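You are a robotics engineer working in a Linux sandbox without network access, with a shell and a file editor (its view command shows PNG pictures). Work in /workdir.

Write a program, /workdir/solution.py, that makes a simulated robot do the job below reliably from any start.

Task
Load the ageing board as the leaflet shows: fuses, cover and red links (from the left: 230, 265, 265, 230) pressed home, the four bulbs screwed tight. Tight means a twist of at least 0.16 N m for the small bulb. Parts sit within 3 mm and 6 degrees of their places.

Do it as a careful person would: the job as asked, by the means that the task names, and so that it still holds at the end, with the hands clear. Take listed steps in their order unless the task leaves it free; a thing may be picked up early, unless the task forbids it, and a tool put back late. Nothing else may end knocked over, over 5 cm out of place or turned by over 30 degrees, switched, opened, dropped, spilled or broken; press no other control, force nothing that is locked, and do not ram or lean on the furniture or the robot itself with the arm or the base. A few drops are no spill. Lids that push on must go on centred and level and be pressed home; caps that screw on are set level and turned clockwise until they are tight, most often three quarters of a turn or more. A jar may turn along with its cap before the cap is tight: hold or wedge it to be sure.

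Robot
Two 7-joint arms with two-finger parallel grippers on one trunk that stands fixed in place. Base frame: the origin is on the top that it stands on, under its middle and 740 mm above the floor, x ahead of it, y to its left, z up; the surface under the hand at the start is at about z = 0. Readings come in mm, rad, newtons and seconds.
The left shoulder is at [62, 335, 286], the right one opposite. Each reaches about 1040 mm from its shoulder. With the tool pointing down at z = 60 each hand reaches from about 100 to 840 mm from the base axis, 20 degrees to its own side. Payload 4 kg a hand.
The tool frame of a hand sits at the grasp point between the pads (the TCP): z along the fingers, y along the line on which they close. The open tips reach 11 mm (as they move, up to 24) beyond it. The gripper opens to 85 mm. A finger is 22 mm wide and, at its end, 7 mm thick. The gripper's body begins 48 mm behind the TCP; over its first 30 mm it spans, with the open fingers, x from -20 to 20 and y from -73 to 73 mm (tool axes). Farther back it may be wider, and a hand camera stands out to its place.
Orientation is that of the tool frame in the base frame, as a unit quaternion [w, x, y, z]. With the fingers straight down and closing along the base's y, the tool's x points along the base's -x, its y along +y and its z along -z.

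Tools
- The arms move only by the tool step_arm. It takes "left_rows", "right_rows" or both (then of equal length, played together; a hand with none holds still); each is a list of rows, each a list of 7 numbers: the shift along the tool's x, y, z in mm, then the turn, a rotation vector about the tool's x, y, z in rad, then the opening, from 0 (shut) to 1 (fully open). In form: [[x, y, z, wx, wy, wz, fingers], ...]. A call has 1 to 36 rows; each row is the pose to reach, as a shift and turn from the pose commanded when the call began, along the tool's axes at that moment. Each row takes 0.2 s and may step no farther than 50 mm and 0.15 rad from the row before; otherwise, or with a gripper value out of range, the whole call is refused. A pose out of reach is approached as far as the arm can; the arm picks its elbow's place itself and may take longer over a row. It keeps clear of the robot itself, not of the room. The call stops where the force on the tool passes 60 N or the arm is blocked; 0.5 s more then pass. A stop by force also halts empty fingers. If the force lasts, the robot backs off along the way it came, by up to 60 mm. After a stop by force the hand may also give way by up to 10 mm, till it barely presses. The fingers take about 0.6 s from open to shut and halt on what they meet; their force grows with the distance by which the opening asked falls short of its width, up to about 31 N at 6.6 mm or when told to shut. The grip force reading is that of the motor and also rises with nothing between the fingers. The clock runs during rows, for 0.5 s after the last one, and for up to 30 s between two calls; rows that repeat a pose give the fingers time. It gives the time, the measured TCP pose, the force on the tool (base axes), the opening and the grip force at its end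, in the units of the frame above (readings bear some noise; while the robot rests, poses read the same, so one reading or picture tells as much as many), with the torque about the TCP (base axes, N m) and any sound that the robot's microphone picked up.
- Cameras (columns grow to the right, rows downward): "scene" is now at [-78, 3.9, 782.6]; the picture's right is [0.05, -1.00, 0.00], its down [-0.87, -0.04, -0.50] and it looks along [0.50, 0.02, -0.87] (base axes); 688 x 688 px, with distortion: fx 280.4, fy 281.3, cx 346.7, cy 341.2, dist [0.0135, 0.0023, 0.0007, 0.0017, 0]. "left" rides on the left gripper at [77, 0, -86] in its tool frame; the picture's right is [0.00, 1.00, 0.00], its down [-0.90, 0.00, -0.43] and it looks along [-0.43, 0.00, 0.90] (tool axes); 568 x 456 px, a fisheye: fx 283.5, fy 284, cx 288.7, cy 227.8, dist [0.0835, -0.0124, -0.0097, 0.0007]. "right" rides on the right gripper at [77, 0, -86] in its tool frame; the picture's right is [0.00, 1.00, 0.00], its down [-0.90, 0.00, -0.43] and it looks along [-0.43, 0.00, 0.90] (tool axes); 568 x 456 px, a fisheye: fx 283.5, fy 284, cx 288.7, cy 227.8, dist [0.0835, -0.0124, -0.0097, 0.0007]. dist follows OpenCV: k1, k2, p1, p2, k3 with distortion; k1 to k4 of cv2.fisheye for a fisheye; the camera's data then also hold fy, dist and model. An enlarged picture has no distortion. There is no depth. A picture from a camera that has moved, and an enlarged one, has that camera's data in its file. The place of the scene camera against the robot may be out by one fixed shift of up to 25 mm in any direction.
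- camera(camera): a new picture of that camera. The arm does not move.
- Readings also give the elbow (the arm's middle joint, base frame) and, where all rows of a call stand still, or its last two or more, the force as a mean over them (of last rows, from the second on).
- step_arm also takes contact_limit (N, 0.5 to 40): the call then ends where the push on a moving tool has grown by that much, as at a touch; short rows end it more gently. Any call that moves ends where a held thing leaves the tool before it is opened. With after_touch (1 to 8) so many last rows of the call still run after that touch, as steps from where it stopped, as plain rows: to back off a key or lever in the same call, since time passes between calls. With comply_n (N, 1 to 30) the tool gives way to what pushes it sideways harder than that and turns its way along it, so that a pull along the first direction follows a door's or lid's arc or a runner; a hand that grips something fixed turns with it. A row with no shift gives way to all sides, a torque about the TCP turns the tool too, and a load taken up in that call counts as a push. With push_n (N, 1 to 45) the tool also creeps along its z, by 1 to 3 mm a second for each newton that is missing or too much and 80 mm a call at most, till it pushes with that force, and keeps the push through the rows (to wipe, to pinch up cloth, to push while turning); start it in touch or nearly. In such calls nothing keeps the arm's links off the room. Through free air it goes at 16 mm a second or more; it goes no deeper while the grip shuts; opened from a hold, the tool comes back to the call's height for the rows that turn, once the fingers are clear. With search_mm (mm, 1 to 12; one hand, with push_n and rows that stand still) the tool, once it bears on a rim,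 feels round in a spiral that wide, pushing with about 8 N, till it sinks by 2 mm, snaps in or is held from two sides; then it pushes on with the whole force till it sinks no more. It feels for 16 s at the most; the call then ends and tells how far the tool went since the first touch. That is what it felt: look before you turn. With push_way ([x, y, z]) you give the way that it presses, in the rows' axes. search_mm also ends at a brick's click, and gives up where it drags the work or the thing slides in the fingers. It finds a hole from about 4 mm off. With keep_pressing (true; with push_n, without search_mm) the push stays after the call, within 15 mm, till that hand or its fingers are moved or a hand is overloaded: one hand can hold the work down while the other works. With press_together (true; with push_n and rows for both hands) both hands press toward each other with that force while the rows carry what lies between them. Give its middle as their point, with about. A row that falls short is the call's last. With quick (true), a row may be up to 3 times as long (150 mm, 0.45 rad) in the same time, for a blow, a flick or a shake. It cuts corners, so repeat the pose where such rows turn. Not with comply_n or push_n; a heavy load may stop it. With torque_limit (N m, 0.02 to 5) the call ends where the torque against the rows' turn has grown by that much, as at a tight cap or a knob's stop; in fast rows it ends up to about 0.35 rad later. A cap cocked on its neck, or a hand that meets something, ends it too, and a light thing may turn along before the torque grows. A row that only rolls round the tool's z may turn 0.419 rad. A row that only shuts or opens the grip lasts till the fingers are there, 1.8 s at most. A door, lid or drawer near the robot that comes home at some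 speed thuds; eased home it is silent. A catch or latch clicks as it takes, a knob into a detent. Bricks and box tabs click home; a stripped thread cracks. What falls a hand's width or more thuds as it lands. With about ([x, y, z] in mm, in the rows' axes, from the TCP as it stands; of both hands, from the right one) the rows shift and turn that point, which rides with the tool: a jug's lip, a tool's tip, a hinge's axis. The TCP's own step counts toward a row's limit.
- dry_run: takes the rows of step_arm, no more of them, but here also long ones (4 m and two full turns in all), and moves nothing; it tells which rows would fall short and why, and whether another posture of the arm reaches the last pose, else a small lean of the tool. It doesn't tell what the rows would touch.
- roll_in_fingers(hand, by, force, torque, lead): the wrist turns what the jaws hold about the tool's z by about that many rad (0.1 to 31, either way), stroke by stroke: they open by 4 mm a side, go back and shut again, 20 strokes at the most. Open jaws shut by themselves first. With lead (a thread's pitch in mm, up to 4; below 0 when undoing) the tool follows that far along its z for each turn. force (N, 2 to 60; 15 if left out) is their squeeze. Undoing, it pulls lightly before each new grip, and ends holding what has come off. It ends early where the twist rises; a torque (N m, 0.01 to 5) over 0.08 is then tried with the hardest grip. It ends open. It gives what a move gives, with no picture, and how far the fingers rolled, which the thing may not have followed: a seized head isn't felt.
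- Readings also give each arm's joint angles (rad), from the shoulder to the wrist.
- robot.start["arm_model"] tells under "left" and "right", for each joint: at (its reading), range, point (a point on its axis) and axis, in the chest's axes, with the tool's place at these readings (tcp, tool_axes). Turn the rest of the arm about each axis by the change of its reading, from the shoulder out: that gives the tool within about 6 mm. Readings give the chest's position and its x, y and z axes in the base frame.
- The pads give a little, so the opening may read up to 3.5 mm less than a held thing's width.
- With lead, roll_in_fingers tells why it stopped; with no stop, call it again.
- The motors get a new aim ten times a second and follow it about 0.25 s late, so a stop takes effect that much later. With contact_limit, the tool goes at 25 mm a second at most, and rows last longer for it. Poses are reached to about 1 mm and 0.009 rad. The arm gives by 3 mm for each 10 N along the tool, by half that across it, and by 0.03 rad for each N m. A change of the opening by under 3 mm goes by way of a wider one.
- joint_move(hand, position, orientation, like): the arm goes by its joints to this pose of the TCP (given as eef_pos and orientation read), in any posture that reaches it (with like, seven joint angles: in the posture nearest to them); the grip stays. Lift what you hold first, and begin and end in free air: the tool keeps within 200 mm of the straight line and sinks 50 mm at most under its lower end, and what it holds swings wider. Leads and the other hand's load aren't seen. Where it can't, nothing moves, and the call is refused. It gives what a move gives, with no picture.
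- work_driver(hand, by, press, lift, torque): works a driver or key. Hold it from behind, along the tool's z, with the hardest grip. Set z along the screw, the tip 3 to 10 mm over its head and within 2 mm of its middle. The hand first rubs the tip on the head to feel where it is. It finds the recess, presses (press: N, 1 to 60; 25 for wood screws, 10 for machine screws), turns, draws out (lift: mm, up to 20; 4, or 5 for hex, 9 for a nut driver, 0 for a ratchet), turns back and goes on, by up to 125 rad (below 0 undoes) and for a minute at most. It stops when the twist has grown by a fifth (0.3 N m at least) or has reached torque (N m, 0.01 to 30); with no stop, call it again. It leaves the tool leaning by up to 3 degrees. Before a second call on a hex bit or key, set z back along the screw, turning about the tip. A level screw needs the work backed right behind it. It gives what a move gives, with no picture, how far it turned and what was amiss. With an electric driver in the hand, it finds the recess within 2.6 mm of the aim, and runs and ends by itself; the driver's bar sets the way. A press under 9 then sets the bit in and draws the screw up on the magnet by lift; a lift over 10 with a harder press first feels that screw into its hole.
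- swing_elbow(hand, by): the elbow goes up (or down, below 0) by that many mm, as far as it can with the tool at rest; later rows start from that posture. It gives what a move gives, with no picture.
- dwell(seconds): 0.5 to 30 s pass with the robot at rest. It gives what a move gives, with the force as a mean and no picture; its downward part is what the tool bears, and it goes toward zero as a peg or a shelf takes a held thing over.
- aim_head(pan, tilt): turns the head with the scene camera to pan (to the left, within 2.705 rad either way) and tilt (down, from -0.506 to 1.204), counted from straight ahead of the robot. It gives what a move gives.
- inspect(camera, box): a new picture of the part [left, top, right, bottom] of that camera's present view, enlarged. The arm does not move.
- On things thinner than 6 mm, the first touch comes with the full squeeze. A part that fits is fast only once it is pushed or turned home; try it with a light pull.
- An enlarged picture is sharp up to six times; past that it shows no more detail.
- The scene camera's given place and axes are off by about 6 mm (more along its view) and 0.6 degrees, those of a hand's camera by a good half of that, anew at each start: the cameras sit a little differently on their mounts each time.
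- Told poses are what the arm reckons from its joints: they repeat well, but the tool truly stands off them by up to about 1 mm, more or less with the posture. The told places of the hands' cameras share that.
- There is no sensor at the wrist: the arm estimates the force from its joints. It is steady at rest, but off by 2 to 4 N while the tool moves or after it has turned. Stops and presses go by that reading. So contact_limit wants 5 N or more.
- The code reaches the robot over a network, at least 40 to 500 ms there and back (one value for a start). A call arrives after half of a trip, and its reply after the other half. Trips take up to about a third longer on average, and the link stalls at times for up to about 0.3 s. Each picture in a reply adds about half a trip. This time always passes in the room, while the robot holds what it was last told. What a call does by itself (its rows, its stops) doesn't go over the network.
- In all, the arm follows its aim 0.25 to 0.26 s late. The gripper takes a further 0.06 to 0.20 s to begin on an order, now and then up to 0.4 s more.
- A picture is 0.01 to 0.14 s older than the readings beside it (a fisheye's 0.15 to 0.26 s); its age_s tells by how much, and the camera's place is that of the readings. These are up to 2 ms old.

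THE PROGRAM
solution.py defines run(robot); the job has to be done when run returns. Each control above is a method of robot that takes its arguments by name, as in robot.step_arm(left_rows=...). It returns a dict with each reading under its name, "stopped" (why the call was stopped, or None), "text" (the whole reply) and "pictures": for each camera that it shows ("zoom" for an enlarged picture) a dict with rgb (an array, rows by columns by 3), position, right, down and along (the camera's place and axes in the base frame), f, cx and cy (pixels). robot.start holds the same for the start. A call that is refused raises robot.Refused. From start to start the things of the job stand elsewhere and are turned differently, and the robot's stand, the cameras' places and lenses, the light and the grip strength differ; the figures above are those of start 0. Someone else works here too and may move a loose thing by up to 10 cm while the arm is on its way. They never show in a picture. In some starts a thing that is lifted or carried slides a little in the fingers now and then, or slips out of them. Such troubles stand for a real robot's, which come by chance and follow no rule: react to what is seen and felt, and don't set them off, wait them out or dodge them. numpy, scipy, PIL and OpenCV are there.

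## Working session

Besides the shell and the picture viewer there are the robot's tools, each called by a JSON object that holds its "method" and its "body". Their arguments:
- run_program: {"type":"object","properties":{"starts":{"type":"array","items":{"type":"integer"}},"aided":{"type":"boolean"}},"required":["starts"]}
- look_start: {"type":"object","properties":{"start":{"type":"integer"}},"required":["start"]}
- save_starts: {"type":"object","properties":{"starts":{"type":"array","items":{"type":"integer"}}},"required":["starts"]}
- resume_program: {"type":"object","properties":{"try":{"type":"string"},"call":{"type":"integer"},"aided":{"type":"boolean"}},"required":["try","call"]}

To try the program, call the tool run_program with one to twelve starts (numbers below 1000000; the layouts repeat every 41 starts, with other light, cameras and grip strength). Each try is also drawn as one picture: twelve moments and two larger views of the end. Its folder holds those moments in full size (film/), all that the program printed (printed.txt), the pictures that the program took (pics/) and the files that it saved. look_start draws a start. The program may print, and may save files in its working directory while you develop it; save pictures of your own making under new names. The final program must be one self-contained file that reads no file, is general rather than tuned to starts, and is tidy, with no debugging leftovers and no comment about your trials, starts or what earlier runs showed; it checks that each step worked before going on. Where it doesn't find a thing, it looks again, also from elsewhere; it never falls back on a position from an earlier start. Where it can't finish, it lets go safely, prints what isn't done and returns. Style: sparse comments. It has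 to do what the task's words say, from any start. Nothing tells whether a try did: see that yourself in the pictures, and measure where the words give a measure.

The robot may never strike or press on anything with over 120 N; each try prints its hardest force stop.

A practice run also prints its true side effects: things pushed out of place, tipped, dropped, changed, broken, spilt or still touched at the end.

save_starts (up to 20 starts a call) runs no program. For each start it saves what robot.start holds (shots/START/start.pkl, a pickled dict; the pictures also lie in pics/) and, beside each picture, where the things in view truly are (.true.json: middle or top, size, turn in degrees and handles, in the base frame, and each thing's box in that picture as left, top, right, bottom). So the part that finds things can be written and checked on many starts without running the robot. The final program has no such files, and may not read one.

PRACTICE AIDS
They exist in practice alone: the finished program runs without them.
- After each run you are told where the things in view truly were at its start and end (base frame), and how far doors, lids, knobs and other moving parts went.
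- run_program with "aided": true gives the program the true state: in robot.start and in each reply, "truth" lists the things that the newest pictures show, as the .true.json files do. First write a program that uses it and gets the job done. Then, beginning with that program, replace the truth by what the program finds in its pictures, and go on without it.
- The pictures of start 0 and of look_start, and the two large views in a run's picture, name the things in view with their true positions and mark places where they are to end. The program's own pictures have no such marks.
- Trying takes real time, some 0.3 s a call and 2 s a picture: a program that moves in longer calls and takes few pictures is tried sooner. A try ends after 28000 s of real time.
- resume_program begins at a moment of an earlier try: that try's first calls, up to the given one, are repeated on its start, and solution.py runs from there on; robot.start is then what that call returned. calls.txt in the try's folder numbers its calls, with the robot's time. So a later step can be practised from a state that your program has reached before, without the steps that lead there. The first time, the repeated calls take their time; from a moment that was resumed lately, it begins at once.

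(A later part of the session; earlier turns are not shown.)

{"method": "run_program", "body": {"starts": [200,201,202,203,204,205,206,207,208,209,210,211]}}

```text
start 200: the program ran to its end; ended at 1393 s after 474 calls; force stops 0; side effects: none; picture: runs/022_start200/film.png
truly, at the start (base frame, mm): cartridge fuse middle [353.0, 214.0, 11.0], turned 94.0 degrees; cartridge fuse middle [431.0, 86.0, 5.0], turned 27.0 degrees; cartridge fuse middle [439.0, 251.0, 5.0], turned 141.0 degrees; cartridge fuse middle [410.0, 172.0, 8.0], turned 1.0 degrees; red link plug middle [147.0, 263.0, 19.0], turned -113.0 degrees; red link plug middle [534.0, 109.0, 19.0], turned 132.0 degrees; red link plug middle [161.0, 350.0, 19.0], turned -47.0 degrees; red link plug middle [228.0, 94.0, 15.0], turned 54.0 degrees; small bulb middle [120.0, 837.0, 43.0], turned -40.0 degrees; small bulb middle [56.0, 681.0, 43.0], turned -46.0 degrees; small bulb middle [294.0, 790.0, 49.0], turned -155.0 degrees; small bulb middle [239.0, 672.0, 43.0], turned 94.0 degrees; clear fuse cover middle [364.0, 902.0, 20.0], turned -3.0 degrees; yellow lead middle [345.0, -131.0, 3.0]; ageing leaflet middle [600.0, 490.0, 133.0], turned -90.0 degrees; yellow plug middle [365.0, -236.0, 7.0], turned -2.0 degrees
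truly, at the end (base frame, mm): cartridge fuse middle [295.0, 350.0, 46.0], turned 90.0 degrees; cartridge fuse middle [295.0, 430.0, 46.0], turned 90.0 degrees; cartridge fuse middle [295.0, 510.0, 46.0], turned 90.0 degrees; cartridge fuse middle [295.0, 590.0, 46.0], turned 90.0 degrees; red link plug middle [237.0, 500.0, 52.0], turned -90.0 degrees; red link plug middle [237.0, 421.0, 52.0], turned -90.0 degrees; red link plug middle [237.0, 600.0, 52.0], turned -90.0 degrees; red link plug middle [237.0, 360.0, 52.0], turned -90.0 degrees; small bulb middle [357.0, 430.0, 81.0], turned 165.0 degrees; small bulb middle [357.0, 510.0, 81.0], turned 74.0 degrees; small bulb middle [357.0, 350.0, 81.0], turned 26.0 degrees; small bulb middle [357.0, 590.0, 81.0], turned -145.0 degrees; clear fuse cover middle [295.0, 470.0, 52.0], turned 90.0 degrees
link: it slipped out of the fingers
bulb: it is not where it was
bulb: it does not go in
the board is loaded

start 201: the program ran to its end; ended at 1061 s after 370 calls; force stops 0; side effects: none; picture: runs/022_start201/film.png
truly, at the start (base frame, mm): cartridge fuse middle [298.0, 103.0, 11.0], turned -89.0 degrees; cartridge fuse middle [243.0, 21.0, 11.0], turned 95.0 degrees; cartridge fuse middle [512.0, 77.0, 5.0], turned 122.0 degrees; cartridge fuse middle [343.0, -20.0, 5.0], turned 128.0 degrees; red link plug middle [152.0, 358.0, 19.0], turned 76.0 degrees; red link plug middle [63.0, 191.0, 19.0], turned -20.0 degrees; red link plug middle [117.0, 10.0, 19.0], turned 29.0 degrees; red link plug middle [232.0, -56.0, 19.0], turned 156.0 degrees; small bulb middle [67.0, 609.0, 43.0], turned -86.0 degrees; small bulb middle [198.0, 592.0, 20.0], turned -168.0 degrees; small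 bulb middle [332.0, 690.0, 49.0], turned 10.0 degrees; small bulb middle [354.0, 562.0, 43.0], turned 146.0 degrees; clear fuse cover middle [197.0, 784.0, 20.0], turned -7.0 degrees; ageing leaflet middle [625.0, 386.0, 133.0], turned -91.0 degrees; yellow lead middle [345.0, -231.0, 3.0]
truly, at the end (base frame, mm): cartridge fuse middle [295.0, 410.0, 46.0], turned -90.0 degrees; cartridge fuse middle [295.0, 490.0, 46.0], turned -90.0 degrees; cartridge fuse middle [295.0, 330.0, 46.0], turned 90.0 degrees; cartridge fuse middle [295.0, 250.0, 46.0], turned 90.0 degrees; red link plug middle [237.0, 400.0, 52.0], turned 90.0 degrees; red link plug middle [237.0, 321.0, 52.0], turned -90.0 degrees; red link plug middle [237.0, 500.0, 52.0], turned 90.0 degrees; red link plug middle [237.0, 259.0, 52.0], turned -90.0 degrees; small bulb middle [357.0, 410.0, 81.0], turned 1.0 degrees; small bulb middle [357.0, 490.0, 81.0], turned 42.0 degrees; small bulb middle [357.0, 330.0, 81.0], turned 173.0 degrees; small bulb middle [357.0, 250.0, 81.0], turned 155.0 degrees; clear fuse cover middle [295.0, 370.0, 52.0], turned -90.0 degrees
fuse: it is not where it was
the board is loaded

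start 202: the program ran to its end; ended at 1346 s after 430 calls; force stops 0; side effects: none; picture: runs/022_start202/film.png
truly, at the start (base frame, mm): cartridge fuse middle [332.0, 177.0, 5.0], turned -18.0 degrees; cartridge fuse middle [357.0, 29.0, 11.0], turned -43.0 degrees; cartridge fuse middle [435.0, 234.0, 5.0], turned 168.0 degrees; cartridge fuse middle [438.0, -34.0, 5.0], turned -175.0 degrees; red link plug middle [311.0, -45.0, 19.0], turned 150.0 degrees; red link plug middle [141.0, 255.0, 19.0], turned -66.0 degrees; red link plug middle [137.0, 82.0, 19.0], turned -22.0 degrees; red link plug middle [98.0, 7.0, 19.0], turned -179.0 degrees; small bulb middle [248.0, 690.0, 49.0], turned -90.0 degrees; small bulb middle [144.0, 591.0, 43.0], turned 56.0 degrees; small bulb middle [411.0, 612.0, 21.0], turned -56.0 degrees; small bulb middle [461.0, 533.0, 23.0], turned 144.0 degrees; clear fuse cover middle [417.0, 800.0, 20.0], turned -5.0 degrees; yellow lead middle [345.0, -231.0, 3.0]; ageing leaflet middle [600.0, 277.0, 133.0], turned -82.0 degrees
truly, at the end (base frame, mm): cartridge fuse middle [295.0, 330.0, 46.0], turned 90.0 degrees; cartridge fuse middle [295.0, 250.0, 46.0], turned -90.0 degrees; cartridge fuse middle [295.0, 411.0, 46.0], turned -90.0 degrees; cartridge fuse middle [295.0, 490.0, 46.0], turned -90.0 degrees; red link plug middle [237.0, 321.0, 52.0], turned -90.0 degrees; red link plug middle [237.0, 401.0, 52.0], turned 90.0 degrees; red link plug middle [237.0, 259.0, 52.0], turned -90.0 degrees; red link plug middle [237.0, 500.0, 52.0], turned -90.0 degrees; small bulb middle [357.0, 330.0, 81.0], turned 85.0 degrees; small bulb middle [357.0, 250.0, 81.0], turned -173.0 degrees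; small bulb middle [357.0, 490.0, 81.0], turned -70.0 degrees; small bulb middle [357.0, 410.0, 81.0], turned -35.0 degrees; clear fuse cover middle [295.0, 370.0, 52.0], turned -90.0 degrees
bulb: it slipped in the fingers
the board is loaded

start 203: the program ran to its end; ended at 1071 s after 350 calls; force stops 0; side effects: none; picture: runs/022_start203/film.png
truly, at the start (base frame, mm): cartridge fuse middle [309.0, -73.0, 11.0], turned -173.0 degrees; cartridge fuse middle [313.0, -131.0, 11.0], turned -76.0 degrees; cartridge fuse middle [440.0, -19.0, 5.0], turned 29.0 degrees; cartridge fuse middle [470.0, -90.0, 5.0], turned 15.0 degrees; red link plug middle [413.0, 93.0, 19.0], turned 1.0 degrees; red link plug middle [465.0, 43.0, 19.0], turned -145.0 degrees; red link plug middle [234.0, -236.0, 19.0], turned 171.0 degrees; red link plug middle [385.0, -255.0, 19.0], turned 92.0 degrees; small bulb middle [73.0, 457.0, 43.0], turned 135.0 degrees; small bulb middle [220.0, 359.0, 43.0], turned -19.0 degrees; small bulb middle [410.0, 463.0, 43.0], turned -43.0 degrees; small bulb middle [332.0, 410.0, 49.0], turned 60.0 degrees; clear fuse cover middle [297.0, 617.0, 20.0], turned 176.0 degrees; ageing leaflet middle [615.0, 197.0, 133.0], turned -88.0 degrees
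truly, at the end (base frame, mm): cartridge fuse middle [295.0, 130.0, 46.0], turned 90.0 degrees; cartridge fuse middle [295.0, 50.0, 46.0], turned -90.0 degrees; cartridge fuse middle [295.0, 210.0, 46.0], turned 90.0 degrees; cartridge fuse middle [295.0, 289.0, 46.0], turned 90.0 degrees; red link plug middle [237.0, 300.0, 52.0], turned 90.0 degrees; red link plug middle [237.0, 121.0, 52.0], turned 90.0 degrees; red link plug middle [237.0, 60.0, 52.0], turned 90.0 degrees; red link plug middle [237.0, 201.0, 52.0], turned 90.0 degrees; small bulb middle [357.0, 210.0, 81.0], turned -146.0 degrees; small bulb middle [357.0, 290.0, 81.0], turned -162.0 degrees; small bulb middle [357.0, 130.0, 81.0], turned 179.0 degrees; small bulb middle [357.0, 50.0, 81.0], turned -160.0 degrees; clear fuse cover middle [295.0, 170.0, 52.0], turned 90.0 degrees
the board is loaded

start 204: the program ran to its end; ended at 1075 s after 365 calls; force stops 0; side effects: none; picture: runs/022_start204/film.png
truly, at the start (base frame, mm): cartridge fuse middle [355.0, -306.0, 11.0], turned -82.0 degrees; cartridge fuse middle [363.0, -431.0, 5.0], turned -177.0 degrees; cartridge fuse middle [460.0, -232.0, 5.0], turned -152.0 degrees; cartridge fuse middle [502.0, -348.0, 5.0], turned 40.0 degrees; red link plug middle [460.0, 10.0, 19.0], turned 60.0 degrees; red link plug middle [418.0, -110.0, 19.0], turned 143.0 degrees; red link plug middle [516.0, -244.0, 19.0], turned 19.0 degrees; red link plug middle [143.0, -298.0, 19.0], turned 130.0 degrees; small bulb middle [65.0, 153.0, 43.0], turned -103.0 degrees; small bulb middle [186.0, 147.0, 43.0], turned 0.0 degrees; small bulb middle [332.0, 290.0, 49.0], turned 10.0 degrees; small bulb middle [332.0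, 210.0, 49.0], turned 60.0 degrees; clear fuse cover middle [348.0, 386.0, 20.0], turned -178.0 degrees; ageing leaflet middle [604.0, 48.0, 133.0], turned -85.0 degrees; yellow lead middle [345.0, -631.0, 3.0]
truly, at the end (base frame, mm): cartridge fuse middle [295.0, 11.0, 46.0], turned 90.0 degrees; cartridge fuse middle [295.0, -149.0, 46.0], turned -90.0 degrees; cartridge fuse middle [295.0, -69.0, 46.0], turned -90.0 degrees; cartridge fuse middle [295.0, 91.0, 46.0], turned 90.0 degrees; red link plug middle [237.0, -80.0, 52.0], turned 90.0 degrees; red link plug middle [237.0, 0.0, 53.0], turned -90.0 degrees; red link plug middle [237.0, 99.0, 52.0], turned 90.0 degrees; red link plug middle [237.0, -141.0, 52.0], turned 90.0 degrees; small bulb middle [357.0, 90.0, 81.0], turned -64.0 degrees; small bulb middle [357.0, -70.0, 81.0], turned 118.0 degrees; small bulb middle [357.0, -150.0, 81.0], turned 35.0 degrees; small bulb middle [357.0, 10.0, 81.0], turned 105.0 degrees; clear fuse cover middle [295.0, -30.0, 52.0], turned 90.0 degrees
truly, parts that move: brown carton right wall turns from 90 (shut) to 0 (open) degrees: 2 at the start, 2 to 2 on the way, 2 at the end; brown carton back wall turns from 90 (shut) to 0 (open) degrees: 178 at the start, 178 to 178 on the way, 178 at the end
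the board is loaded

start 205: the program ran to its end; ended at 1149 s after 380 calls; force stops 0; side effects: none; picture: runs/022_start205/film.png
truly, at the start (base frame, mm): cartridge fuse middle [359.0, -226.0, 5.0], turned -9.0 degrees; cartridge fuse middle [358.0, -290.0, 11.0], turned -68.0 degrees; cartridge fuse middle [491.0, -213.0, 5.0], turned 10.0 degrees; cartridge fuse middle [512.0, -314.0, 5.0], turned -145.0 degrees; red link plug middle [131.0, -101.0, 19.0], turned -26.0 degrees; red link plug middle [451.0, -254.0, 19.0], turned -176.0 degrees; red link plug middle [138.0, -296.0, 19.0], turned -164.0 degrees; red link plug middle [185.0, -415.0, 19.0], turned -65.0 degrees; small bulb middle [149.0, 226.0, 43.0], turned -128.0 degrees; small bulb middle [230.0, 241.0, 49.0], turned -4.0 degrees; small bulb middle [289.0, 304.0, 49.0], turned 93.0 degrees; small bulb middle [349.0, 168.0, 43.0], turned 24.0 degrees; clear fuse cover middle [287.0, 393.0, 20.0], turned -3.0 degrees; ageing leaflet middle [521.0, 45.0, 133.0], turned -89.0 degrees
truly, at the end (base frame, mm): cartridge fuse middle [295.0, 11.0, 46.0], turned 90.0 degrees; cartridge fuse middle [295.0, 90.0, 46.0], turned -90.0 degrees; cartridge fuse middle [295.0, -69.0, 46.0], turned 90.0 degrees; cartridge fuse middle [295.0, -150.0, 46.0], turned -90.0 degrees; red link plug middle [237.0, -140.0, 52.0], turned -90.0 degrees; red link plug middle [237.0, 99.0, 52.0], turned -90.0 degrees; red link plug middle [237.0, 1.0, 52.0], turned 90.0 degrees; red link plug middle [237.0, -79.0, 52.0], turned 90.0 degrees; small bulb middle [357.0, 10.0, 81.0], turned 19.0 degrees; small bulb middle [357.0, -150.0, 81.0], turned -135.0 degrees; small bulb middle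 [357.0, 90.0, 81.0], turned -19.0 degrees; small bulb middle [357.0, -70.0, 81.0], turned 140.0 degrees; clear fuse cover middle [295.0, -30.0, 52.0], turned -90.0 degrees
truly, parts that move: brown carton right wall turns from 90 (shut) to 0 (open) degrees: 2 at the start, 2 to 2 on the way, 2 at the end; brown carton back wall turns from 90 (shut) to 0 (open) degrees: 178 at the start, 178 to 178 on the way, 178 at the end
fuse: it is not where it was
the board is loaded

start 206: the program ran to its end; ended at 6259 s after 1355 calls; force stops 0; side effects: none; picture: runs/022_start206/film.png
truly, at the start (base frame, mm): cartridge fuse middle [402.0, -122.0, 5.0], turned 169.0 degrees; cartridge fuse middle [299.0, -215.0, 11.0], turned -72.0 degrees; cartridge fuse middle [520.0, -134.0, 5.0], turned 79.0 degrees; cartridge fuse middle [256.0, -192.0, 11.0], turned -97.0 degrees; red link plug middle [110.0, -247.0, 19.0], turned -86.0 degrees; red link plug middle [367.0, -347.0, 19.0], turned 29.0 degrees; red link plug middle [133.0, -33.0, 19.0], turned 62.0 degrees; red link plug middle [153.0, 137.0, 19.0], turned 160.0 degrees; small bulb middle [248.0, 390.0, 49.0], turned -90.0 degrees; small bulb middle [205.0, 262.0, 43.0], turned -148.0 degrees; small bulb middle [332.0, 390.0, 49.0], turned 10.0 degrees; small bulb middle [332.0, 310.0, 49.0], turned 60.0 degrees; clear fuse cover middle [282.0, 496.0, 20.0], turned 176.0 degrees; ageing leaflet middle [532.0, 143.0, 133.0], turned -84.0 degrees
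truly, at the end (base frame, mm): cartridge fuse middle [295.0, 191.0, 46.0], turned 90.0 degrees; cartridge fuse middle [295.0, 111.0, 46.0], turned -90.0 degrees; cartridge fuse middle [295.0, 31.0, 46.0], turned -90.0 degrees; cartridge fuse middle [295.0, -51.0, 46.0], turned -90.0 degrees; red link plug middle [237.0, 20.0, 52.0], turned -90.0 degrees; red link plug middle [567.0, -82.0, 8.0], turned -152.0 degrees; red link plug middle [237.0, -40.0, 52.0], turned 90.0 degrees; red link plug middle [237.0, 101.0, 52.0], turned 90.0 degrees; small bulb middle [248.0, 390.0, 49.0], turned -90.0 degrees; small bulb middle [205.0, 262.0, 43.0], turned -148.0 degrees; small bulb middle [332.0, 390.0, 49.0], turned 10.0 degrees; small bulb middle [332.0, 310.0, 49.0], turned 60.0 degrees; clear fuse cover middle [295.0, 70.0, 52.0], turned 90.0 degrees
truly, parts that move: brown carton right bottom flap turns from 90 (shut) to 0 (open) degrees: -0 at the start, -0 to -0 on the way, -0 at the end; brown carton right wall turns from 90 (shut) to 0 (open) degrees: 2 at the start, 2 to 2 on the way, 2 at the end; brown carton right top flap turns from 90 (shut) to 0 (open) degrees: -0 at the start, -0 to -0 on the way, -0 at the end
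fuse: it does not go home
link: it slipped out of the fingers
link: none is found
link: none is found
link: none is found
link: none is found
link: none is found
link: none is found
link: none is found
link: none is found
link: none is found
link: none is found
link: it is not where it was
link: none is found
link: none is found
link: none is found
link: none is found
link: none is found
link: none is found
link: none is found
link: none is found
link: none is found
not done: 1 x link, 4 x bulb

start 207: the program ran to its end; ended at 1270 s after 367 calls; force stops 0; side effects: none; picture: runs/022_start207/film.png
truly, at the start (base frame, mm): cartridge fuse middle [288.0, -157.0, 10.0], turned 5.0 degrees; cartridge fuse middle [324.0, -260.0, 11.0], turned -6.0 degrees; cartridge fuse middle [427.0, -132.0, 5.0], turned -128.0 degrees; cartridge fuse middle [433.0, -293.0, 5.0], turned 131.0 degrees; red link plug middle [149.0, -222.0, 19.0], turned 15.0 degrees; red link plug middle [444.0, -271.0, 19.0], turned -30.0 degrees; red link plug middle [414.0, 16.0, 19.0], turned 47.0 degrees; red link plug middle [133.0, -149.0, 19.0], turned -173.0 degrees; small bulb middle [273.0, 410.0, 23.0], turned 180.0 degrees; small bulb middle [62.0, 138.0, 43.0], turned -2.0 degrees; small bulb middle [378.0, 361.0, 43.0], turned -21.0 degrees; small bulb middle [332.0, 260.0, 49.0], turned 60.0 degrees; clear fuse cover middle [461.0, 438.0, 20.0], turned -1.0 degrees; ageing leaflet middle [605.0, -42.0, 133.0], turned -94.0 degrees
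truly, at the end (base frame, mm): cartridge fuse middle [295.0, 141.0, 46.0], turned 90.0 degrees; cartridge fuse middle [295.0, -21.0, 46.0], turned 90.0 degrees; cartridge fuse middle [295.0, -99.0, 46.0], turned -90.0 degrees; cartridge fuse middle [295.0, 61.0, 46.0], turned 90.0 degrees; red link plug middle [237.0, -29.0, 52.0], turned -90.0 degrees; red link plug middle [237.0, -91.0, 52.0], turned -90.0 degrees; red link plug middle [237.0, 149.0, 52.0], turned -90.0 degrees; red link plug middle [237.0, 50.0, 52.0], turned 90.0 degrees; small bulb middle [357.0, -100.0, 81.0], turned 102.0 degrees; small bulb middle [357.0, -20.0, 81.0], turned 136.0 degrees; small bulb middle [357.0, 140.0, 81.0], turned 104.0 degrees; small bulb middle [357.0, 60.0, 81.0], turned -134.0 degrees; clear fuse cover middle [295.0, 20.0, 52.0], turned -90.0 degrees
fuse: the fingers met something
the board is loaded

start 208: the program ran to its end; ended at 1372 s after 421 calls; force stops 0; side effects: none; picture: runs/022_start208/film.png
truly, at the start (base frame, mm): cartridge fuse middle [362.0, -209.0, 5.0], turned -167.0 degrees; cartridge fuse middle [318.0, -392.0, 8.0], turned -121.0 degrees; cartridge fuse middle [501.0, -278.0, 5.0], turned -2.0 degrees; cartridge fuse middle [526.0, -392.0, 5.0], turned 115.0 degrees; red link plug middle [457.0, -213.0, 19.0], turned 117.0 degrees; red link plug middle [129.0, -223.0, 19.0], turned -3.0 degrees; red link plug middle [420.0, -120.0, 7.0], turned 55.0 degrees; red link plug middle [179.0, -164.0, 19.0], turned 0.0 degrees; small bulb middle [248.0, 290.0, 49.0], turned -90.0 degrees; small bulb middle [190.0, 85.0, 43.0], turned -22.0 degrees; small bulb middle [339.0, 251.0, 49.0], turned -96.0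 degrees; small bulb middle [298.0, 169.0, 23.0], turned 96.0 degrees; clear fuse cover middle [413.0, 354.0, 20.0], turned 0.0 degrees; ageing leaflet middle [607.0, -24.0, 133.0], turned -94.0 degrees
truly, at the end (base frame, mm): cartridge fuse middle [295.0, 90.0, 46.0], turned -90.0 degrees; cartridge fuse middle [295.0, -149.0, 46.0], turned -90.0 degrees; cartridge fuse middle [295.0, -70.0, 46.0], turned -90.0 degrees; cartridge fuse middle [295.0, 11.0, 46.0], turned -90.0 degrees; red link plug middle [237.0, -140.0, 52.0], turned 90.0 degrees; red link plug middle [237.0, -79.0, 52.0], turned -90.0 degrees; red link plug middle [237.0, 1.0, 52.0], turned 90.0 degrees; red link plug middle [237.0, 100.0, 52.0], turned -90.0 degrees; small bulb middle [357.0, 90.0, 81.0], turned 51.0 degrees; small bulb middle [357.0, 10.0, 81.0], turned 22.0 degrees; small bulb middle [357.0, -70.0, 81.0], turned 44.0 degrees; small bulb middle [357.0, -150.0, 81.0], turned -91.0 degrees; clear fuse cover middle [295.0, -30.0, 52.0], turned -90.0 degrees
bulb: no hand can get at it
the board is loaded

start 209: the program ran to its end; ended at 1158 s after 359 calls; force stops 0; side effects: none; picture: runs/022_start209/film.png
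truly, at the start (base frame, mm): cartridge fuse middle [297.0, -183.0, 5.0], turned -13.0 degrees; cartridge fuse middle [324.0, -340.0, 8.0], turned 137.0 degrees; cartridge fuse middle [486.0, -143.0, 5.0], turned 16.0 degrees; cartridge fuse middle [297.0, -280.0, 11.0], turned 93.0 degrees; red link plug middle [51.0, -133.0, 19.0], turned -124.0 degrees; red link plug middle [181.0, -82.0, 19.0], turned -30.0 degrees; red link plug middle [163.0, -196.0, 19.0], turned 88.0 degrees; red link plug middle [258.0, -426.0, 19.0], turned 2.0 degrees; small bulb middle [211.0, 339.0, 43.0], turned -109.0 degrees; small bulb middle [143.0, 221.0, 43.0], turned -176.0 degrees; small bulb middle [433.0, 263.0, 43.0], turned -154.0 degrees; small bulb middle [335.0, 220.0, 43.0], turned 164.0 degrees; clear fuse cover middle [336.0, 473.0, 20.0], turned 28.0 degrees; ageing leaflet middle [598.0, 114.0, 133.0], turned -86.0 degrees
truly, at the end (base frame, mm): cartridge fuse middle [295.0, 59.0, 46.0], turned 90.0 degrees; cartridge fuse middle [295.0, -19.0, 46.0], turned 90.0 degrees; cartridge fuse middle [295.0, -100.0, 46.0], turned -90.0 degrees; cartridge fuse middle [295.0, 140.0, 46.0], turned 90.0 degrees; red link plug middle [237.0, 51.0, 52.0], turned -90.0 degrees; red link plug middle [237.0, -29.0, 52.0], turned -90.0 degrees; red link plug middle [237.0, -90.0, 52.0], turned 90.0 degrees; red link plug middle [237.0, 149.0, 52.0], turned 90.0 degrees; small bulb middle [357.0, -20.0, 81.0], turned 41.0 degrees; small bulb middle [357.0, -100.0, 81.0], turned 30.0 degrees; small bulb middle [357.0, 60.0, 81.0], turned 42.0 degrees; small bulb middle [357.0, 140.0, 81.0], turned -77.0 degrees; clear fuse cover middle [295.0, 20.0, 52.0], turned -90.0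 degrees
the board is loaded

start 210: the program ran to its end; ended at 1201 s after 406 calls; force stops 0; side effects: none; picture: runs/022_start210/film.png
truly, at the start (base frame, mm): cartridge fuse middle [349.0, -233.0, 9.0], turned -70.0 degrees; cartridge fuse middle [465.0, -420.0, 5.0], turned -93.0 degrees; cartridge fuse middle [562.0, -232.0, 5.0], turned 96.0 degrees; cartridge fuse middle [346.0, -337.0, 11.0], turned -152.0 degrees; red link plug middle [186.0, -166.0, 19.0], turned -50.0 degrees; red link plug middle [408.0, -209.0, 19.0], turned 34.0 degrees; red link plug middle [562.0, -328.0, 19.0], turned 180.0 degrees; red link plug middle [288.0, -401.0, 19.0], turned -124.0 degrees; small bulb middle [182.0, 287.0, 43.0], turned 48.0 degrees; small bulb middle [94.0, 77.0, 43.0], turned 35.0 degrees; small bulb middle [332.0, 290.0, 49.0], turned 10.0 degrees; small bulb middle [308.0, 172.0, 43.0], turned -34.0 degrees; clear fuse cover middle [364.0, 402.0, 20.0], turned 174.0 degrees; ageing leaflet middle [556.0, 52.0, 133.0], turned -78.0 degrees
truly, at the end (base frame, mm): cartridge fuse middle [295.0, 91.0, 46.0], turned -90.0 degrees; cartridge fuse middle [295.0, 11.0, 46.0], turned -90.0 degrees; cartridge fuse middle [295.0, -69.0, 46.0], turned -90.0 degrees; cartridge fuse middle [295.0, -150.0, 46.0], turned -90.0 degrees; red link plug middle [237.0, -141.0, 52.0], turned -90.0 degrees; red link plug middle [237.0, 0.0, 53.0], turned 90.0 degrees; red link plug middle [237.0, -79.0, 52.0], turned 90.0 degrees; red link plug middle [237.0, 99.0, 52.0], turned -90.0 degrees; small bulb middle [357.0, -150.0, 81.0], turned -11.0 degrees; small bulb middle [357.0, 90.0, 81.0], turned 167.0 degrees; small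 bulb middle [357.0, 10.0, 81.0], turned 76.0 degrees; small bulb middle [357.0, -70.0, 81.0], turned 33.0 degrees; clear fuse cover middle [295.0, -30.0, 52.0], turned 90.0 degrees
truly, parts that move: brown carton right wall turns from 90 (shut) to 0 (open) degrees: 2 at the start, 2 to 2 on the way, 2 at the end
fuse: the fingers met something
the board is loaded

start 211: the program ran to its end; ended at 1120 s after 391 calls; force stops 0; side effects: none; picture: runs/022_start211/film.png
truly, at the start (base frame, mm): cartridge fuse middle [201.0, 267.0, 11.0], turned 73.0 degrees; cartridge fuse middle [204.0, 137.0, 5.0], turned 27.0 degrees; cartridge fuse middle [293.0, 216.0, 11.0], turned -87.0 degrees; cartridge fuse middle [255.0, 130.0, 5.0], turned -92.0 degrees; red link plug middle [114.0, 493.0, 19.0], turned 49.0 degrees; red link plug middle [172.0, 89.0, 19.0], turned -14.0 degrees; red link plug middle [389.0, 315.0, 19.0], turned 93.0 degrees; red link plug middle [473.0, 332.0, 19.0], turned -68.0 degrees; small bulb middle [18.0, 805.0, 43.0], turned 64.0 degrees; small bulb middle [100.0, 693.0, 43.0], turned -9.0 degrees; small bulb middle [282.0, 840.0, 49.0], turned 10.0 degrees; small bulb middle [282.0, 760.0, 49.0], turned 60.0 degrees; clear fuse cover middle [222.0, 965.0, 20.0], turned -1.0 degrees; yellow lead middle [295.0, -81.0, 3.0]; yellow plug middle [315.0, -186.0, 7.0], turned -2.0 degrees; yellow plug middle [275.0, -186.0, 7.0], turned 0.0 degrees
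truly, at the end (base frame, mm): cartridge fuse middle [245.0, 400.0, 46.0], turned 90.0 degrees; cartridge fuse middle [245.0, 480.0, 46.0], turned 90.0 degrees; cartridge fuse middle [245.0, 641.0, 46.0], turned -90.0 degrees; cartridge fuse middle [245.0, 561.0, 46.0], turned -90.0 degrees; red link plug middle [187.0, 410.0, 52.0], turned -90.0 degrees; red link plug middle [187.0, 470.0, 52.0], turned 90.0 degrees; red link plug middle [187.0, 551.0, 52.0], turned -90.0 degrees; red link plug middle [187.0, 650.0, 52.0], turned 90.0 degrees; small bulb middle [307.0, 480.0, 81.0], turned 178.0 degrees; small bulb middle [307.0, 400.0, 81.0], turned 49.0 degrees; small bulb middle [307.0, 640.0, 81.0], turned -152.0 degrees; small bulb middle [307.0, 560.0, 81.0], turned -88.0 degrees; clear fuse cover middle [245.0, 520.0, 52.0], turned -90.0 degrees
the board is loaded
```

View /workdir/runs/022_start206/film.png

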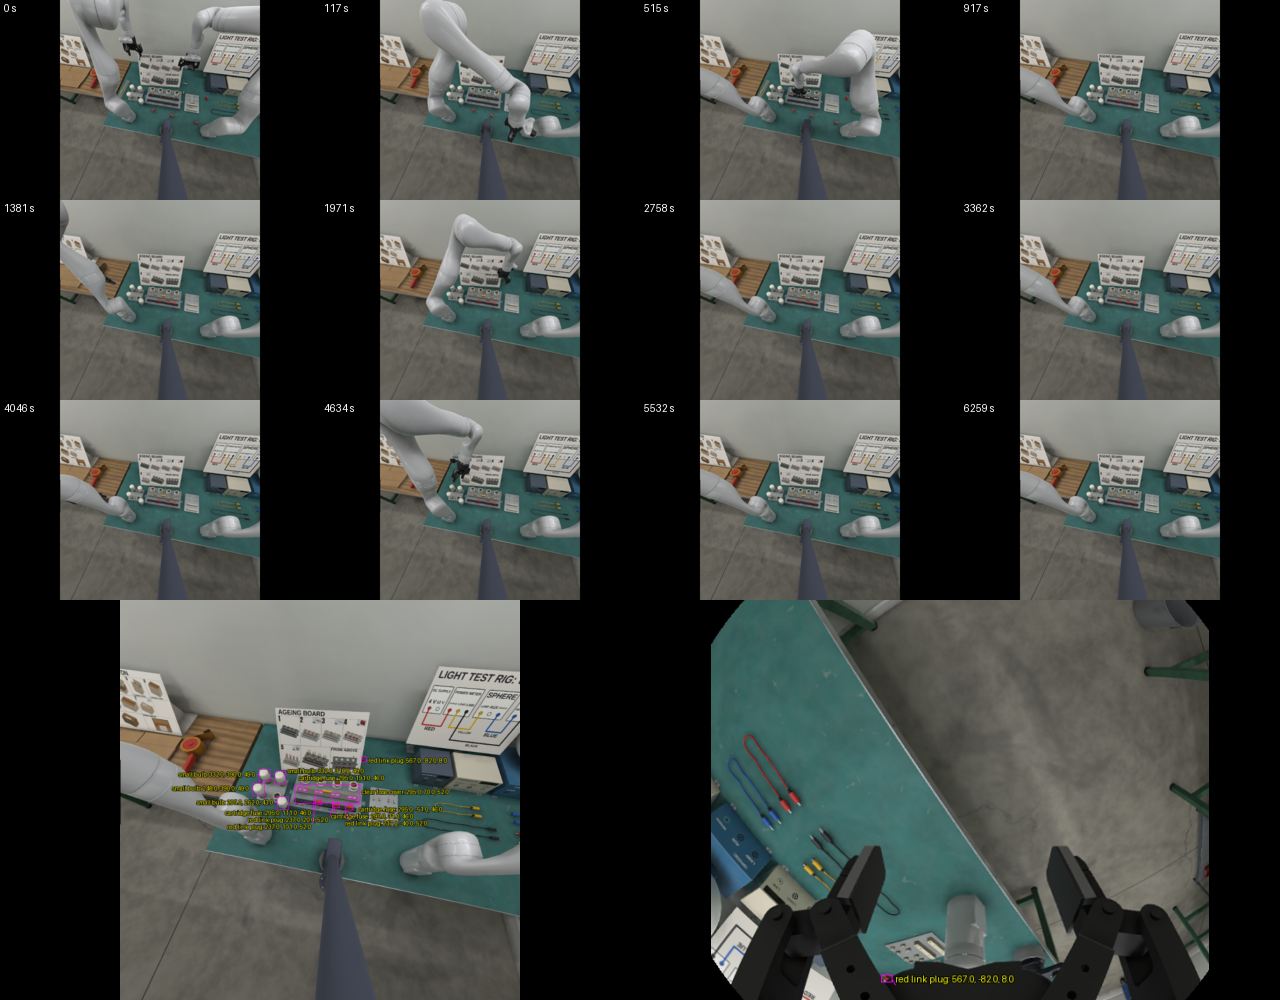

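```bash
cd /workdir; ls runs/022_start206 runs/022_start206/film; ls runs/022_start206/pics | wc -l; ls runs/022_start206/pics | tail -5; grep -n -i "left the tool" runs/022_start206/calls.txt | head; head -c 1500 runs/022_start206/calls.txt; cat src/b_models.py
```

```text
runs/022_start206:
calls.txt
film
film.png
pics
printed.txt
solution.py

runs/022_start206/film:
00_0s.png
01_117s.png
02_515s.png
03_917s.png
04_1381s.png
05_1971s.png
06_2758s.png
07_3362s.png
08_4046s.png
09_4634s.png
10_5532s.png
11_6259s.png
1214
994_zoom.png
996_zoom.json
996_zoom.png
998_zoom.json
998_zoom.png
1 1.5 s step_arm
2 6.9 s step_arm
3 7.2 s camera
4 9.7 s inspect
5 15.1 s step_arm
6 15.8 s inspect
7 21.3 s step_arm
8 22.1 s inspect
9 29.1 s step_arm
10 29.8 s inspect
11 37.6 s step_arm
12 37.9 s camera
13 39.2 s inspect
14 43.3 s inspect
15 47.0 s inspect
16 52.1 s inspect
17 55.7 s inspect
18 58.8 s inspect
19 71.2 s step_arm
20 76.0 s step_arm
21 76.7 s inspect
22 83.9 s step_arm
23 84.6 s inspect
24 92.4 s step_arm
25 93.2 s inspect
26 98.4 s step_arm
27 99.1 s inspect
28 117.1 s step_arm
29 118.4 s step_arm
30 119.2 s inspect
31 127.3 s step_arm
32 128.1 s inspect
33 137.2 s step_arm
34 137.9 s inspect
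35 146.2 s step_arm
36 149.7 s step_arm
37 150.4 s inspect
38 163.7 s step_arm
39 164.5 s inspect
40 176.6 s step_arm
41 182.7 s step_arm
42 183.4 s inspect
43 185.6 s step_arm
44 186.3 s inspect
45 191.9 s step_arm
46 196.9 s step_arm
47 197.6 s inspect
48 199.1 s step_arm
49 200.4 s step_arm
50 202.4 s step_arm
51 203.7 s step_arm
52 205.7 s step_arm
53 211.4 s step_arm
54 213.9 s step_arm
55 214.6 s inspect
56 216.3 s step_arm
57 217.7 s step_arm
58 219.3 s step_arm
59 221.5 s step_arm
60 223.6 s step_arm
61 227.4 s step_arm
62 228.1 s inspect
63 229.9 s step_arm
64 231.7 s step_arm
65 232.9 s step_arm
66 234.7 s step_arm
67 236.6 s step_arm
68 238.5 s step_arm
69 239.2 s inspect
70 240.7 s step_arm
71 242.0 s step_arm
72 244.4 s step_arm
73 246.2 s step_arm
74 247.0 s inspect
75 248.7 s step_arm
76 253.1 s step_arm
77 253.8 s inspect
78 255.3 s step_arm
79 257.2 s # ---------------------------------------------------------------- shapes

# Colour weights that are higher inside an edge than outside it; PALE takes any contrast.
RED, YELLOW, LIGHT, PALE = np.array([[1, -.5, -.5], [1, 1, -2], [.6, .2, .2], [0, 0, 0]])


def edge(points, along, out, tone, faces, radius=0):
    """Edge samples; they show where just one of the two faces looks at the camera."""
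    columns = np.broadcast_arrays(points, along, out, tone, faces[0], faces[1], np.full(3, radius))
    return np.stack(columns, -2).reshape(-1, 7, 3).astype(float)


def line(a, b, count):
    a, b = np.array(a, float), np.array(b, float)
    return a + (np.arange(count)[:, None] + 0.5) / count * (b - a), unit(b - a)


def compass(count):
    return heading(np.arange(count) * 2 * np.pi / count)


def disc(x, y, z, radius, tone, count=16):
    out = compass(count)
    return edge([x, y, z] + radius * out, np.cross(Z, out), out, tone, (Z, 0 * Z))


def panel(corners, tone, step):
    corners = np.array(corners, float)
    face = unit(np.cross(corners[1] - corners[0], corners[2] - corners[1]))
    sides = [line(a, b, int(norm(b - a) / step) + 2) for a, b in zip(corners, np.roll(corners, -1, 0))]
    return np.vstack([edge(p, t, np.cross(t, face), tone, (face, 0 * Z)) for p, t in sides])


def block_outline(middle, half, radius, tone, step):
    half, axes, edges = np.array(half) - radius, np.eye(3), []
    for k, s, t in itertools.product(range(3), (-1, 1), (-1, 1)):
        a, b = s * axes[k - 1], t * axes[k - 2]
        points, along = line((a + b - axes[k]) * half, (a + b + axes[k]) * half, int(2 * half[k] / step) + 1)
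        edges.append(edge(points + middle, along, a + b, tone, (a, b), radius))
    return np.vstack(edges)


def lathe_outline(profile, tone, step, count=24):
    """Outline of a convex body turned about z, from (radius, z) pairs going upward."""
    out, profile = compass(count), np.array(profile, float)
    rings = [r * out + z * Z for r, z in profile]
    slopes = unit(np.diff(profile, axis=0))
    faces = [dz * out - dr * Z for dr, dz in slopes]
    edges = [edge(ring, np.cross(Z, out), a + b, tone, (a, b)) for ring, a, b in zip(rings[1:], faces, faces[1:])]
    for k, face in enumerate(faces):
        if slopes[k, 1] > 0.3:
            sides = [rotate(turn(Z, s * np.pi / count), face) for s in (-1, 1)]
            n = int(norm(profile[k + 1] - profile[k]) / step) + 1
            points = rings[k] + ((np.arange(n) + 0.5) / n)[:, None, None] * (rings[k + 1] - rings[k])
            edges.append(edge(points, unit(rings[k + 1] - rings[k]), face, tone, sides))
    return np.vstack(edges)


def fuse_outline():
    out = compass(14)
    arcs = [edge(4.95 * out + 3 * s * Z, np.cross(Z, out), s * Z, RED, (out, 0 * Z)) for s in (-1, 1)]
    sides = [lathe_outline([(4.95, low), (4.95, high)], tone, 2.5)
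             for low, high, tone in ((-18, -3.5, PALE), (-2.5, 2.5, RED), (3.5, 18, PALE))]
    return np.vstack(arcs + sides)


# The rig's frame: on the bench under the middle of the fuse strip, y along it toward channel 1.
CHANNELS = (120, 40, -40, -120)
VOLTS = (230, 265, 265, 230)
BAR_X, SOCKET_X = -58, 62
CUPS = [(-5 + a, 280 + b) for a in (-42, 42) for b in (-40, 40)]
BOARD, STRIP = box(-88, 98, -170, 170, 0, 31.7), box(-15, 15, -149, 149, 32, 36.6)
BAR, TRAY, PLATE = box(-66, -50, -147, 147, 32, 47), box(-90, 100, -348, -212, 0, 6), box(-68, 58, 219, 341, 0, 6)
BENCHES = [box(-360, 440, -2000, 490, -50, 0), box(-85, 440, 0, 2000, -50, 0)]
SOCKETS = [post(SOCKET_X, y, r, 30, z) for y in CHANNELS for r, z in ((20, 62), (23, 37))]
CLIPS = [box(-8, 8, y - 18, y + 18, 35, 52) for y in CHANNELS]
RIG = [*BENCHES, BOARD, STRIP, BAR, TRAY, PLATE, box(-12, 12, -192, 192, 0, 2), box(98, 124, -129, -117, 0, 20),
       *SOCKETS, *[post(0, y, 4.5, 0, 4.5) for y in (-184, 184)],
       *[box(x - 1.3, x + 1.3, y + d - 3.5, y + d + 3.5, 35, 51.6) for y in CHANNELS for d in (-14.5, 14.5) for x in (-7, 7)],
       *[box(-4, 4, y + d - 1, y + d + 1, 35, 47) for y in CHANNELS for d in (-21, 21)],
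       *[box(x - 8, x + 8, -329, -231, 6, 21) for x in (-70, -20)],
       *[box(x + a, x + b, y - 3, y + 3, 6, z) for x in (33, 77) for y in (-330, -302, -258, -230)
         for a, b, z in ((-8.5, -5.7, 17.5), (-5.7, 5.7, 15), (5.7, 8.5, 17.5))],
       *[post(x, y, 19.5, 0, 31) for x, y in CUPS]]
SIDE_WALL = box(-1500, 600, -1500, -1345, 0, 1500)
SURROUNDS = [SIDE_WALL, box(440, 600, -2000, 2000, 0, 1500), box(160, 325, -1300, -420, 0, 100), post(300, -878, 135, 60, 400),
             solid(shift([375, -750, 265]) @ turn(Y, 18.4 * DEG), [22, 415, 165]), box(300, 420, -420, -365, 0, 130),
             box(-250, 440, 680, 2000, 0, 70), box(100, 440, 800, 2000, 0, 290)]
RIG_OUTLINE = np.vstack([
    *[disc(BAR_X, y + d, 47, 2.15, -LIGHT, 8) for y in CHANNELS for d in (-19, 0, 19)],
    *[disc(x, y + d, 21, 2.3, -LIGHT, 8) for x in (-70, -20) for y in (-312, -248) for d in (-9.5, 9.5)],
    *[disc(SOCKET_X, y, 62.2, 15.6, (YELLOW - LIGHT) / 2, 20) for y in CHANNELS],
    *[block_outline(pos(s[:16].reshape(4, 4)), s[16:19], r, tone, 20)
      for s, r, tone in ((BOARD, 1.5, LIGHT), (STRIP, 0.5, -LIGHT), (BAR, 0, -LIGHT), (TRAY, 0.5, LIGHT))]])

LEAFLET = [solid(shift([-21, 0, 132]) @ turn(Y, 29.6 * DEG), [4, 213, 155]), box(-60, 98, -213, 213, 0, 60),
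           box(0, 98, -213, 213, 0, 170)]
LEAFLET_OUTLINE = panel([(-96, 210, 1), (-96, -210, 1), (54, -210, 264), (54, 210, 264)], LIGHT, 45)

MAST = [post(0, 0, 54, 0, 100), box(-80, 77, -28, 28, 92, 126), rod(100 * Z, 760 * Z - 110 * X, 28)]


def tip_reach(gap):
    """How far the fingertips reach beyond the TCP at an opening."""
    return np.sqrt(57.5 ** 2 - (gap / 2 - 5.5) ** 2) - 33.4


def pads(gap):
    tip, y = tip_reach(gap), gap / 2
    return [box(-11, 11, s * y, s * (y + 7), tip - 38, tip) for s in (-1, 1)]


def knuckles(gap):
    tip, y = tip_reach(gap), gap / 2
    steps = ((8, 7, 13, 10, 38), (14, 4, 21, 34, 58))
    return [box(-x, x, s * (y + y0), s * (y + y1), tip - z1, tip - z0) for s in (-1, 1) for x, y0, y1, z0, z1 in steps]


HAND = [box(-20, 20, -72, 72, -95, -46), post(0, 0, 42, -150, -74), box(-58, 97, -18, 18, -125, -68),
        box(30, 78, -48, 48, -200, -145), post(0, 0, 50, -360, -150)]
HAND_BALLS = [(0, 0, -335, 54), (0, 0, -255, 50), (0, 0, -185, 52), (0, 0, -105, 44), (84, 0, -84, 20), (-44, 0, -84, 20),
              (0, -56, -62, 22), (0, 56, -62, 22), (54, -24, -170, 28), (54, 24, -170, 28)]
```

```bash
cd /workdir && cat src/c_view.py; sed -n 1,400p src/d_fit.py | grep -n "def find_leaflet" -A22; cat runs/022_start206/pics/998_zoom.json; cat dev/t5.py
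```

```text
# ---------------------------------------------------------------- pictures

def told_pose(picture):
    u, _, v = np.linalg.svd(np.array([picture["right"], picture["down"], picture["along"]]).T)
    return frame(u @ v, picture["position"])


class View:
    """A picture with the pose of its camera and the solids of the robot that may hide things."""

    def __init__(self, picture, pose, screens, blue=1, tool=None):
        self.picture, self.pose, self.screens, self.blue, self.tool = picture, pose, screens, blue, tool
        self.focal = np.array([picture["f"], picture.get("fy", picture["f"])])
        self.middle = np.array([picture["cx"], picture["cy"]])
        self.size = np.array(picture["rgb"].shape[1::-1])
        self.rgb = cv2.GaussianBlur(picture["rgb"] * np.float32([1, 1, blue]), (0, 0), 0.8)
        self.tints = {}

    @property
    def eye(self):
        return pos(self.pose)

    def project(self, points):
        q = (points - self.eye) @ self.pose[:3, :3]
        xy = q[..., :2] / np.maximum(q[..., 2:], 1e-3)
        model, k = self.picture.get("model"), self.picture.get("dist")
        if model == "fisheye":
            r = np.maximum(norm(xy), 1e-9)
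            t = np.minimum(np.arctan(r), 1.35)
            xy = xy * (t * np.polyval([k[3], k[2], k[1], k[0], 1], t * t) / r)[..., None]
        elif model:
            rr = dot(xy, xy)[..., None]
            skew = np.array([k[3], k[2]])
            xy = xy * (np.polyval([k[4], k[1], k[0], 1], np.minimum(rr, 4)) + 2 * dot(xy, skew)[..., None]) + rr * skew
        return xy * self.focal + self.middle

    def ray(self, pixels):
        xy = ((np.reshape(pixels, (-1, 1, 2)) - self.middle) / self.focal).astype(float)
        model, k = self.picture.get("model"), np.array(self.picture.get("dist", 0), float)
        if model == "fisheye":
            xy = cv2.fisheye.undistortPoints(xy, np.eye(3), k)
        elif model:
            xy = cv2.undistortPoints(xy, np.eye(3), k)
        rays = unit(rotate(self.pose, np.c_[xy[:, 0], np.ones(len(xy))]))
        return rays.reshape(np.shape(pixels)[:-1] + (3,))

    def at_height(self, pixels, z):
        ray = self.ray(pixels)
        return self.eye + ray * ((z - self.eye[2]) / np.minimum(ray[..., 2], -1e-3))[..., None]

    def frames(self, points):
        uv = self.project(points)
        inside = ((uv > 2) & (uv < self.size - 3)).all(-1)
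        return inside & (dot(unit(points - self.eye), self.pose[:3, 2]) > 0.53)

    def sees(self, points, solids):
        seen = self.frames(points)
        seen[seen] = ~hidden(points[seen], self.eye, [*solids, *self.screens])
        return seen

    def grain(self, point):
        """Size of a pixel at a point, in mm."""
        across = unit(np.cross(point - self.eye, self.pose[:3, 1]))
        return 1 / max(norm(self.project(point + across) - self.project(point)), 1e-3)

    def tinted(self, test):
        if test not in self.tints:
            self.tints[test] = np.float32(test(self.rgb))
        return self.tints[test]

    def colours(self, points, layer=None):
        layer = self.rgb if layer is None else layer
        uv = np.clip(self.project(points), -9, 9999).astype(np.float32).reshape(-1, 2)
        padded = np.resize(uv, (len(uv) // 512 + 1, 512, 2))
        found = cv2.remap(layer, padded, None, cv2.INTER_LINEAR, borderMode=cv2.BORDER_REPLICATE)
        return found.reshape(-1, *layer.shape[2:])[:len(uv)].reshape(np.shape(points)[:-1] + layer.shape[2:])


182:def find_leaflet(view, rig, solids):
183-    x, y, yaw = np.mgrid[150:420:12, -400:400:16, -30:31:4].reshape(3, -1)
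184-    poses = rig @ shift(np.c_[x, y, 0 * x]) @ turn(Z, yaw * DEG)
185-    guess = poses[likeness(LEAFLET_OUTLINE, poses, [view], 10).argmax()]
186-    return fit(LEAFLET_OUTLINE, guess, [view], (16, 10, 6), (20, 20, 0, 0, 0, 0.1), solids)
187-
188-
189-def level(T):
190-    return shift(pos(T) * [1, 1, 0]) @ turn(Z, np.arctan2(T[1, 0], T[0, 0]))
191-
192-
193-def sight_rig(view, guess, screens):
194-    """The rig's pose as one picture shows it, and the share of its outline that agrees."""
195-    pivot = level(frame(guess[:3, :3], view.at_height(view.size / 2, 40)))
196-    for span, step, lift, yaw in ((42, 6, 12, 0.03), (6, 2, 5, 0.015), (2, 1, 2, 0.006)):
197-        x, y, z, a = np.mgrid[-span:span + 1:step, -span:span + 1:step, -2:3, -1:2].reshape(4, -1)
198-        toward = unit(view.eye - pos(pivot))
199-        poses = shift(np.c_[x, y, 0 * x] + np.outer(z * lift, toward)) @ pivot @ turn(Z, a * yaw) @ inv(pivot) @ guess
200-        guess = poses[likeness(RIG_OUTLINE[::3], poses, [view], 0.6 * step).argmax()]
201-    solids = [*screens, *placed(guess, RIG)]
202-    rig, agree = fit(RIG_OUTLINE, guess, [view], (4, 3, 2, 1.5), (10, 10, 10, 0.015, 0.015, 0.05), solids)
203-    return rig, np.nan_to_num(agree[0])
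204-
{"position": [474.0, -20.1, 328.3], "right": [-1.0, -0.0043, -0.0066], "down": [-0.0067, 0.903, 0.4297], "along": [0.0041, 0.4297, -0.903], "f": 276.8, "cx": 276.9, "cy": 341.2, "age_s": 0.215}import os; os.environ['OMP_NUM_THREADS']=os.environ['OPENBLAS_NUM_THREADS']='1'
import sys,time; sys.path[:0]=['/workdir','/workdir/dev']
from show import *; from sol import *; from truth import start
from t4 import wire
cv2.setNumThreads(1)
class R: start=start(2)
def kind_of(n): return Cover if 'cover' in n else Fuse if 'fuse' in n else Link if 'link' in n else Bulb if 'bulb' in n else None
MID={Fuse:0,Cover:-13,Link:-7,Bulb:-18.5}
def mid(p): return apply(p.pose,MID[p.kind]*Z)
def draw(L,v,parts,label):
    im=image(L,v.n,label)
    for p in parts:
        for u in v.project(outline(p.kind.outline,p.pose[None],v.eye)[1]): cv2.circle(im,tuple(u.round().astype(int).tolist()),2,(255,0,255),-1)
        if p.kind is Link: wire(im,v,p.solids[1:],(255,255,0))
    return im
def one(a):
    L=load(*a.split(':')); b=Bench(Robot(R)); b.rig,b.leaflet=L['rig'],L['leaflet']; out=[]; ims=[]; st=[]
    T=[t for t in L['start']['truth'] if kind_of(t['name'])]; found=set()
    for cam in ('scene','left','right'):
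        ns=[n for n,d in enumerate(L['views']) if d['cam']==cam]; g=white_balance([view(L,n) for n in (ns[-3:] if cam=='scene' else ns[:3])],b.rig)
        for n in ns: L['views'][n]['blue']=g
    for e in L['sets']:
        if (len(e)>2)!=(MODE=='close'): continue
        if len(e)>2 and ONLY and ONLY not in e[0]: continue
        for vs in ([[view(L,n) for n in e[1]]] if len(e)>2 else [[view(L,n)] for n in e[1]]):
            t0=time.time(); bad=False
            for v in vs: v.pose=shift(Z*(int(a.split(':')[0])<12))@v.pose
            b.loose=[]; P=b.record(vs,np.array(e[2]['centre']) if len(e)>2 else None); dt=time.time()-t0; hit=False
            for p in P:
                t=min((t for t in T if kind_of(t['name']) is p.kind),key=lambda t:norm(mid(p)-t['centre'])); d=mid(p)-t['centre']
                if norm(d)>(4 if len(e)>2 else 25): out.append(f"{a} v{vs[0].n} FALSE {p.kind.name} {p.agree:.2f} {d.round()} at {apply(inv(b.rig),pos(p.pose)).round()}"); bad=True
                elif len(e)==2: found.add(T.index(t)); st.append((p.kind.name,*d,p.agree,dt))
                elif t==e[2]: hit=True; st.append((p.kind.name,*d,p.agree,dt))
            if len(e)>2 and not hit: out.append(f"{a} v{vs[0].n} MISS {e[0]} {e[2]['centre']}"); bad=True
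            if bad: ims+=[draw(L,v,P,f'{a} {v.n}') for v in vs]
    if MODE!='close': out+=[f"{a} MISS {t['name']} {t['centre']}" for i,t in enumerate(T) if i not in found]
    return out,ims,st
if __name__=='__main__':
    import multiprocessing as mp
    MODE,_,ONLY=sys.argv[1].partition(':'); rs=mp.Pool(2).map(one,sys.argv[2:],1)
    print('\n'.join(sum((r[0] for r in rs),[])[:40])); ims=sum((r[1] for r in rs),[]); st=sum((r[2] for r in rs),[])
    for k in sorted({s[0] for s in st}):
        A=np.array([s[1:] for s in st if s[0]==k]); print(k,len(A),'mean',A.mean(0),'sd',A[:,:3].std(0),'agree',np.sort(A[:,3])[:5])
    if ims: mont(ims[:18],6,'/workdir/v/a.png',330)
```

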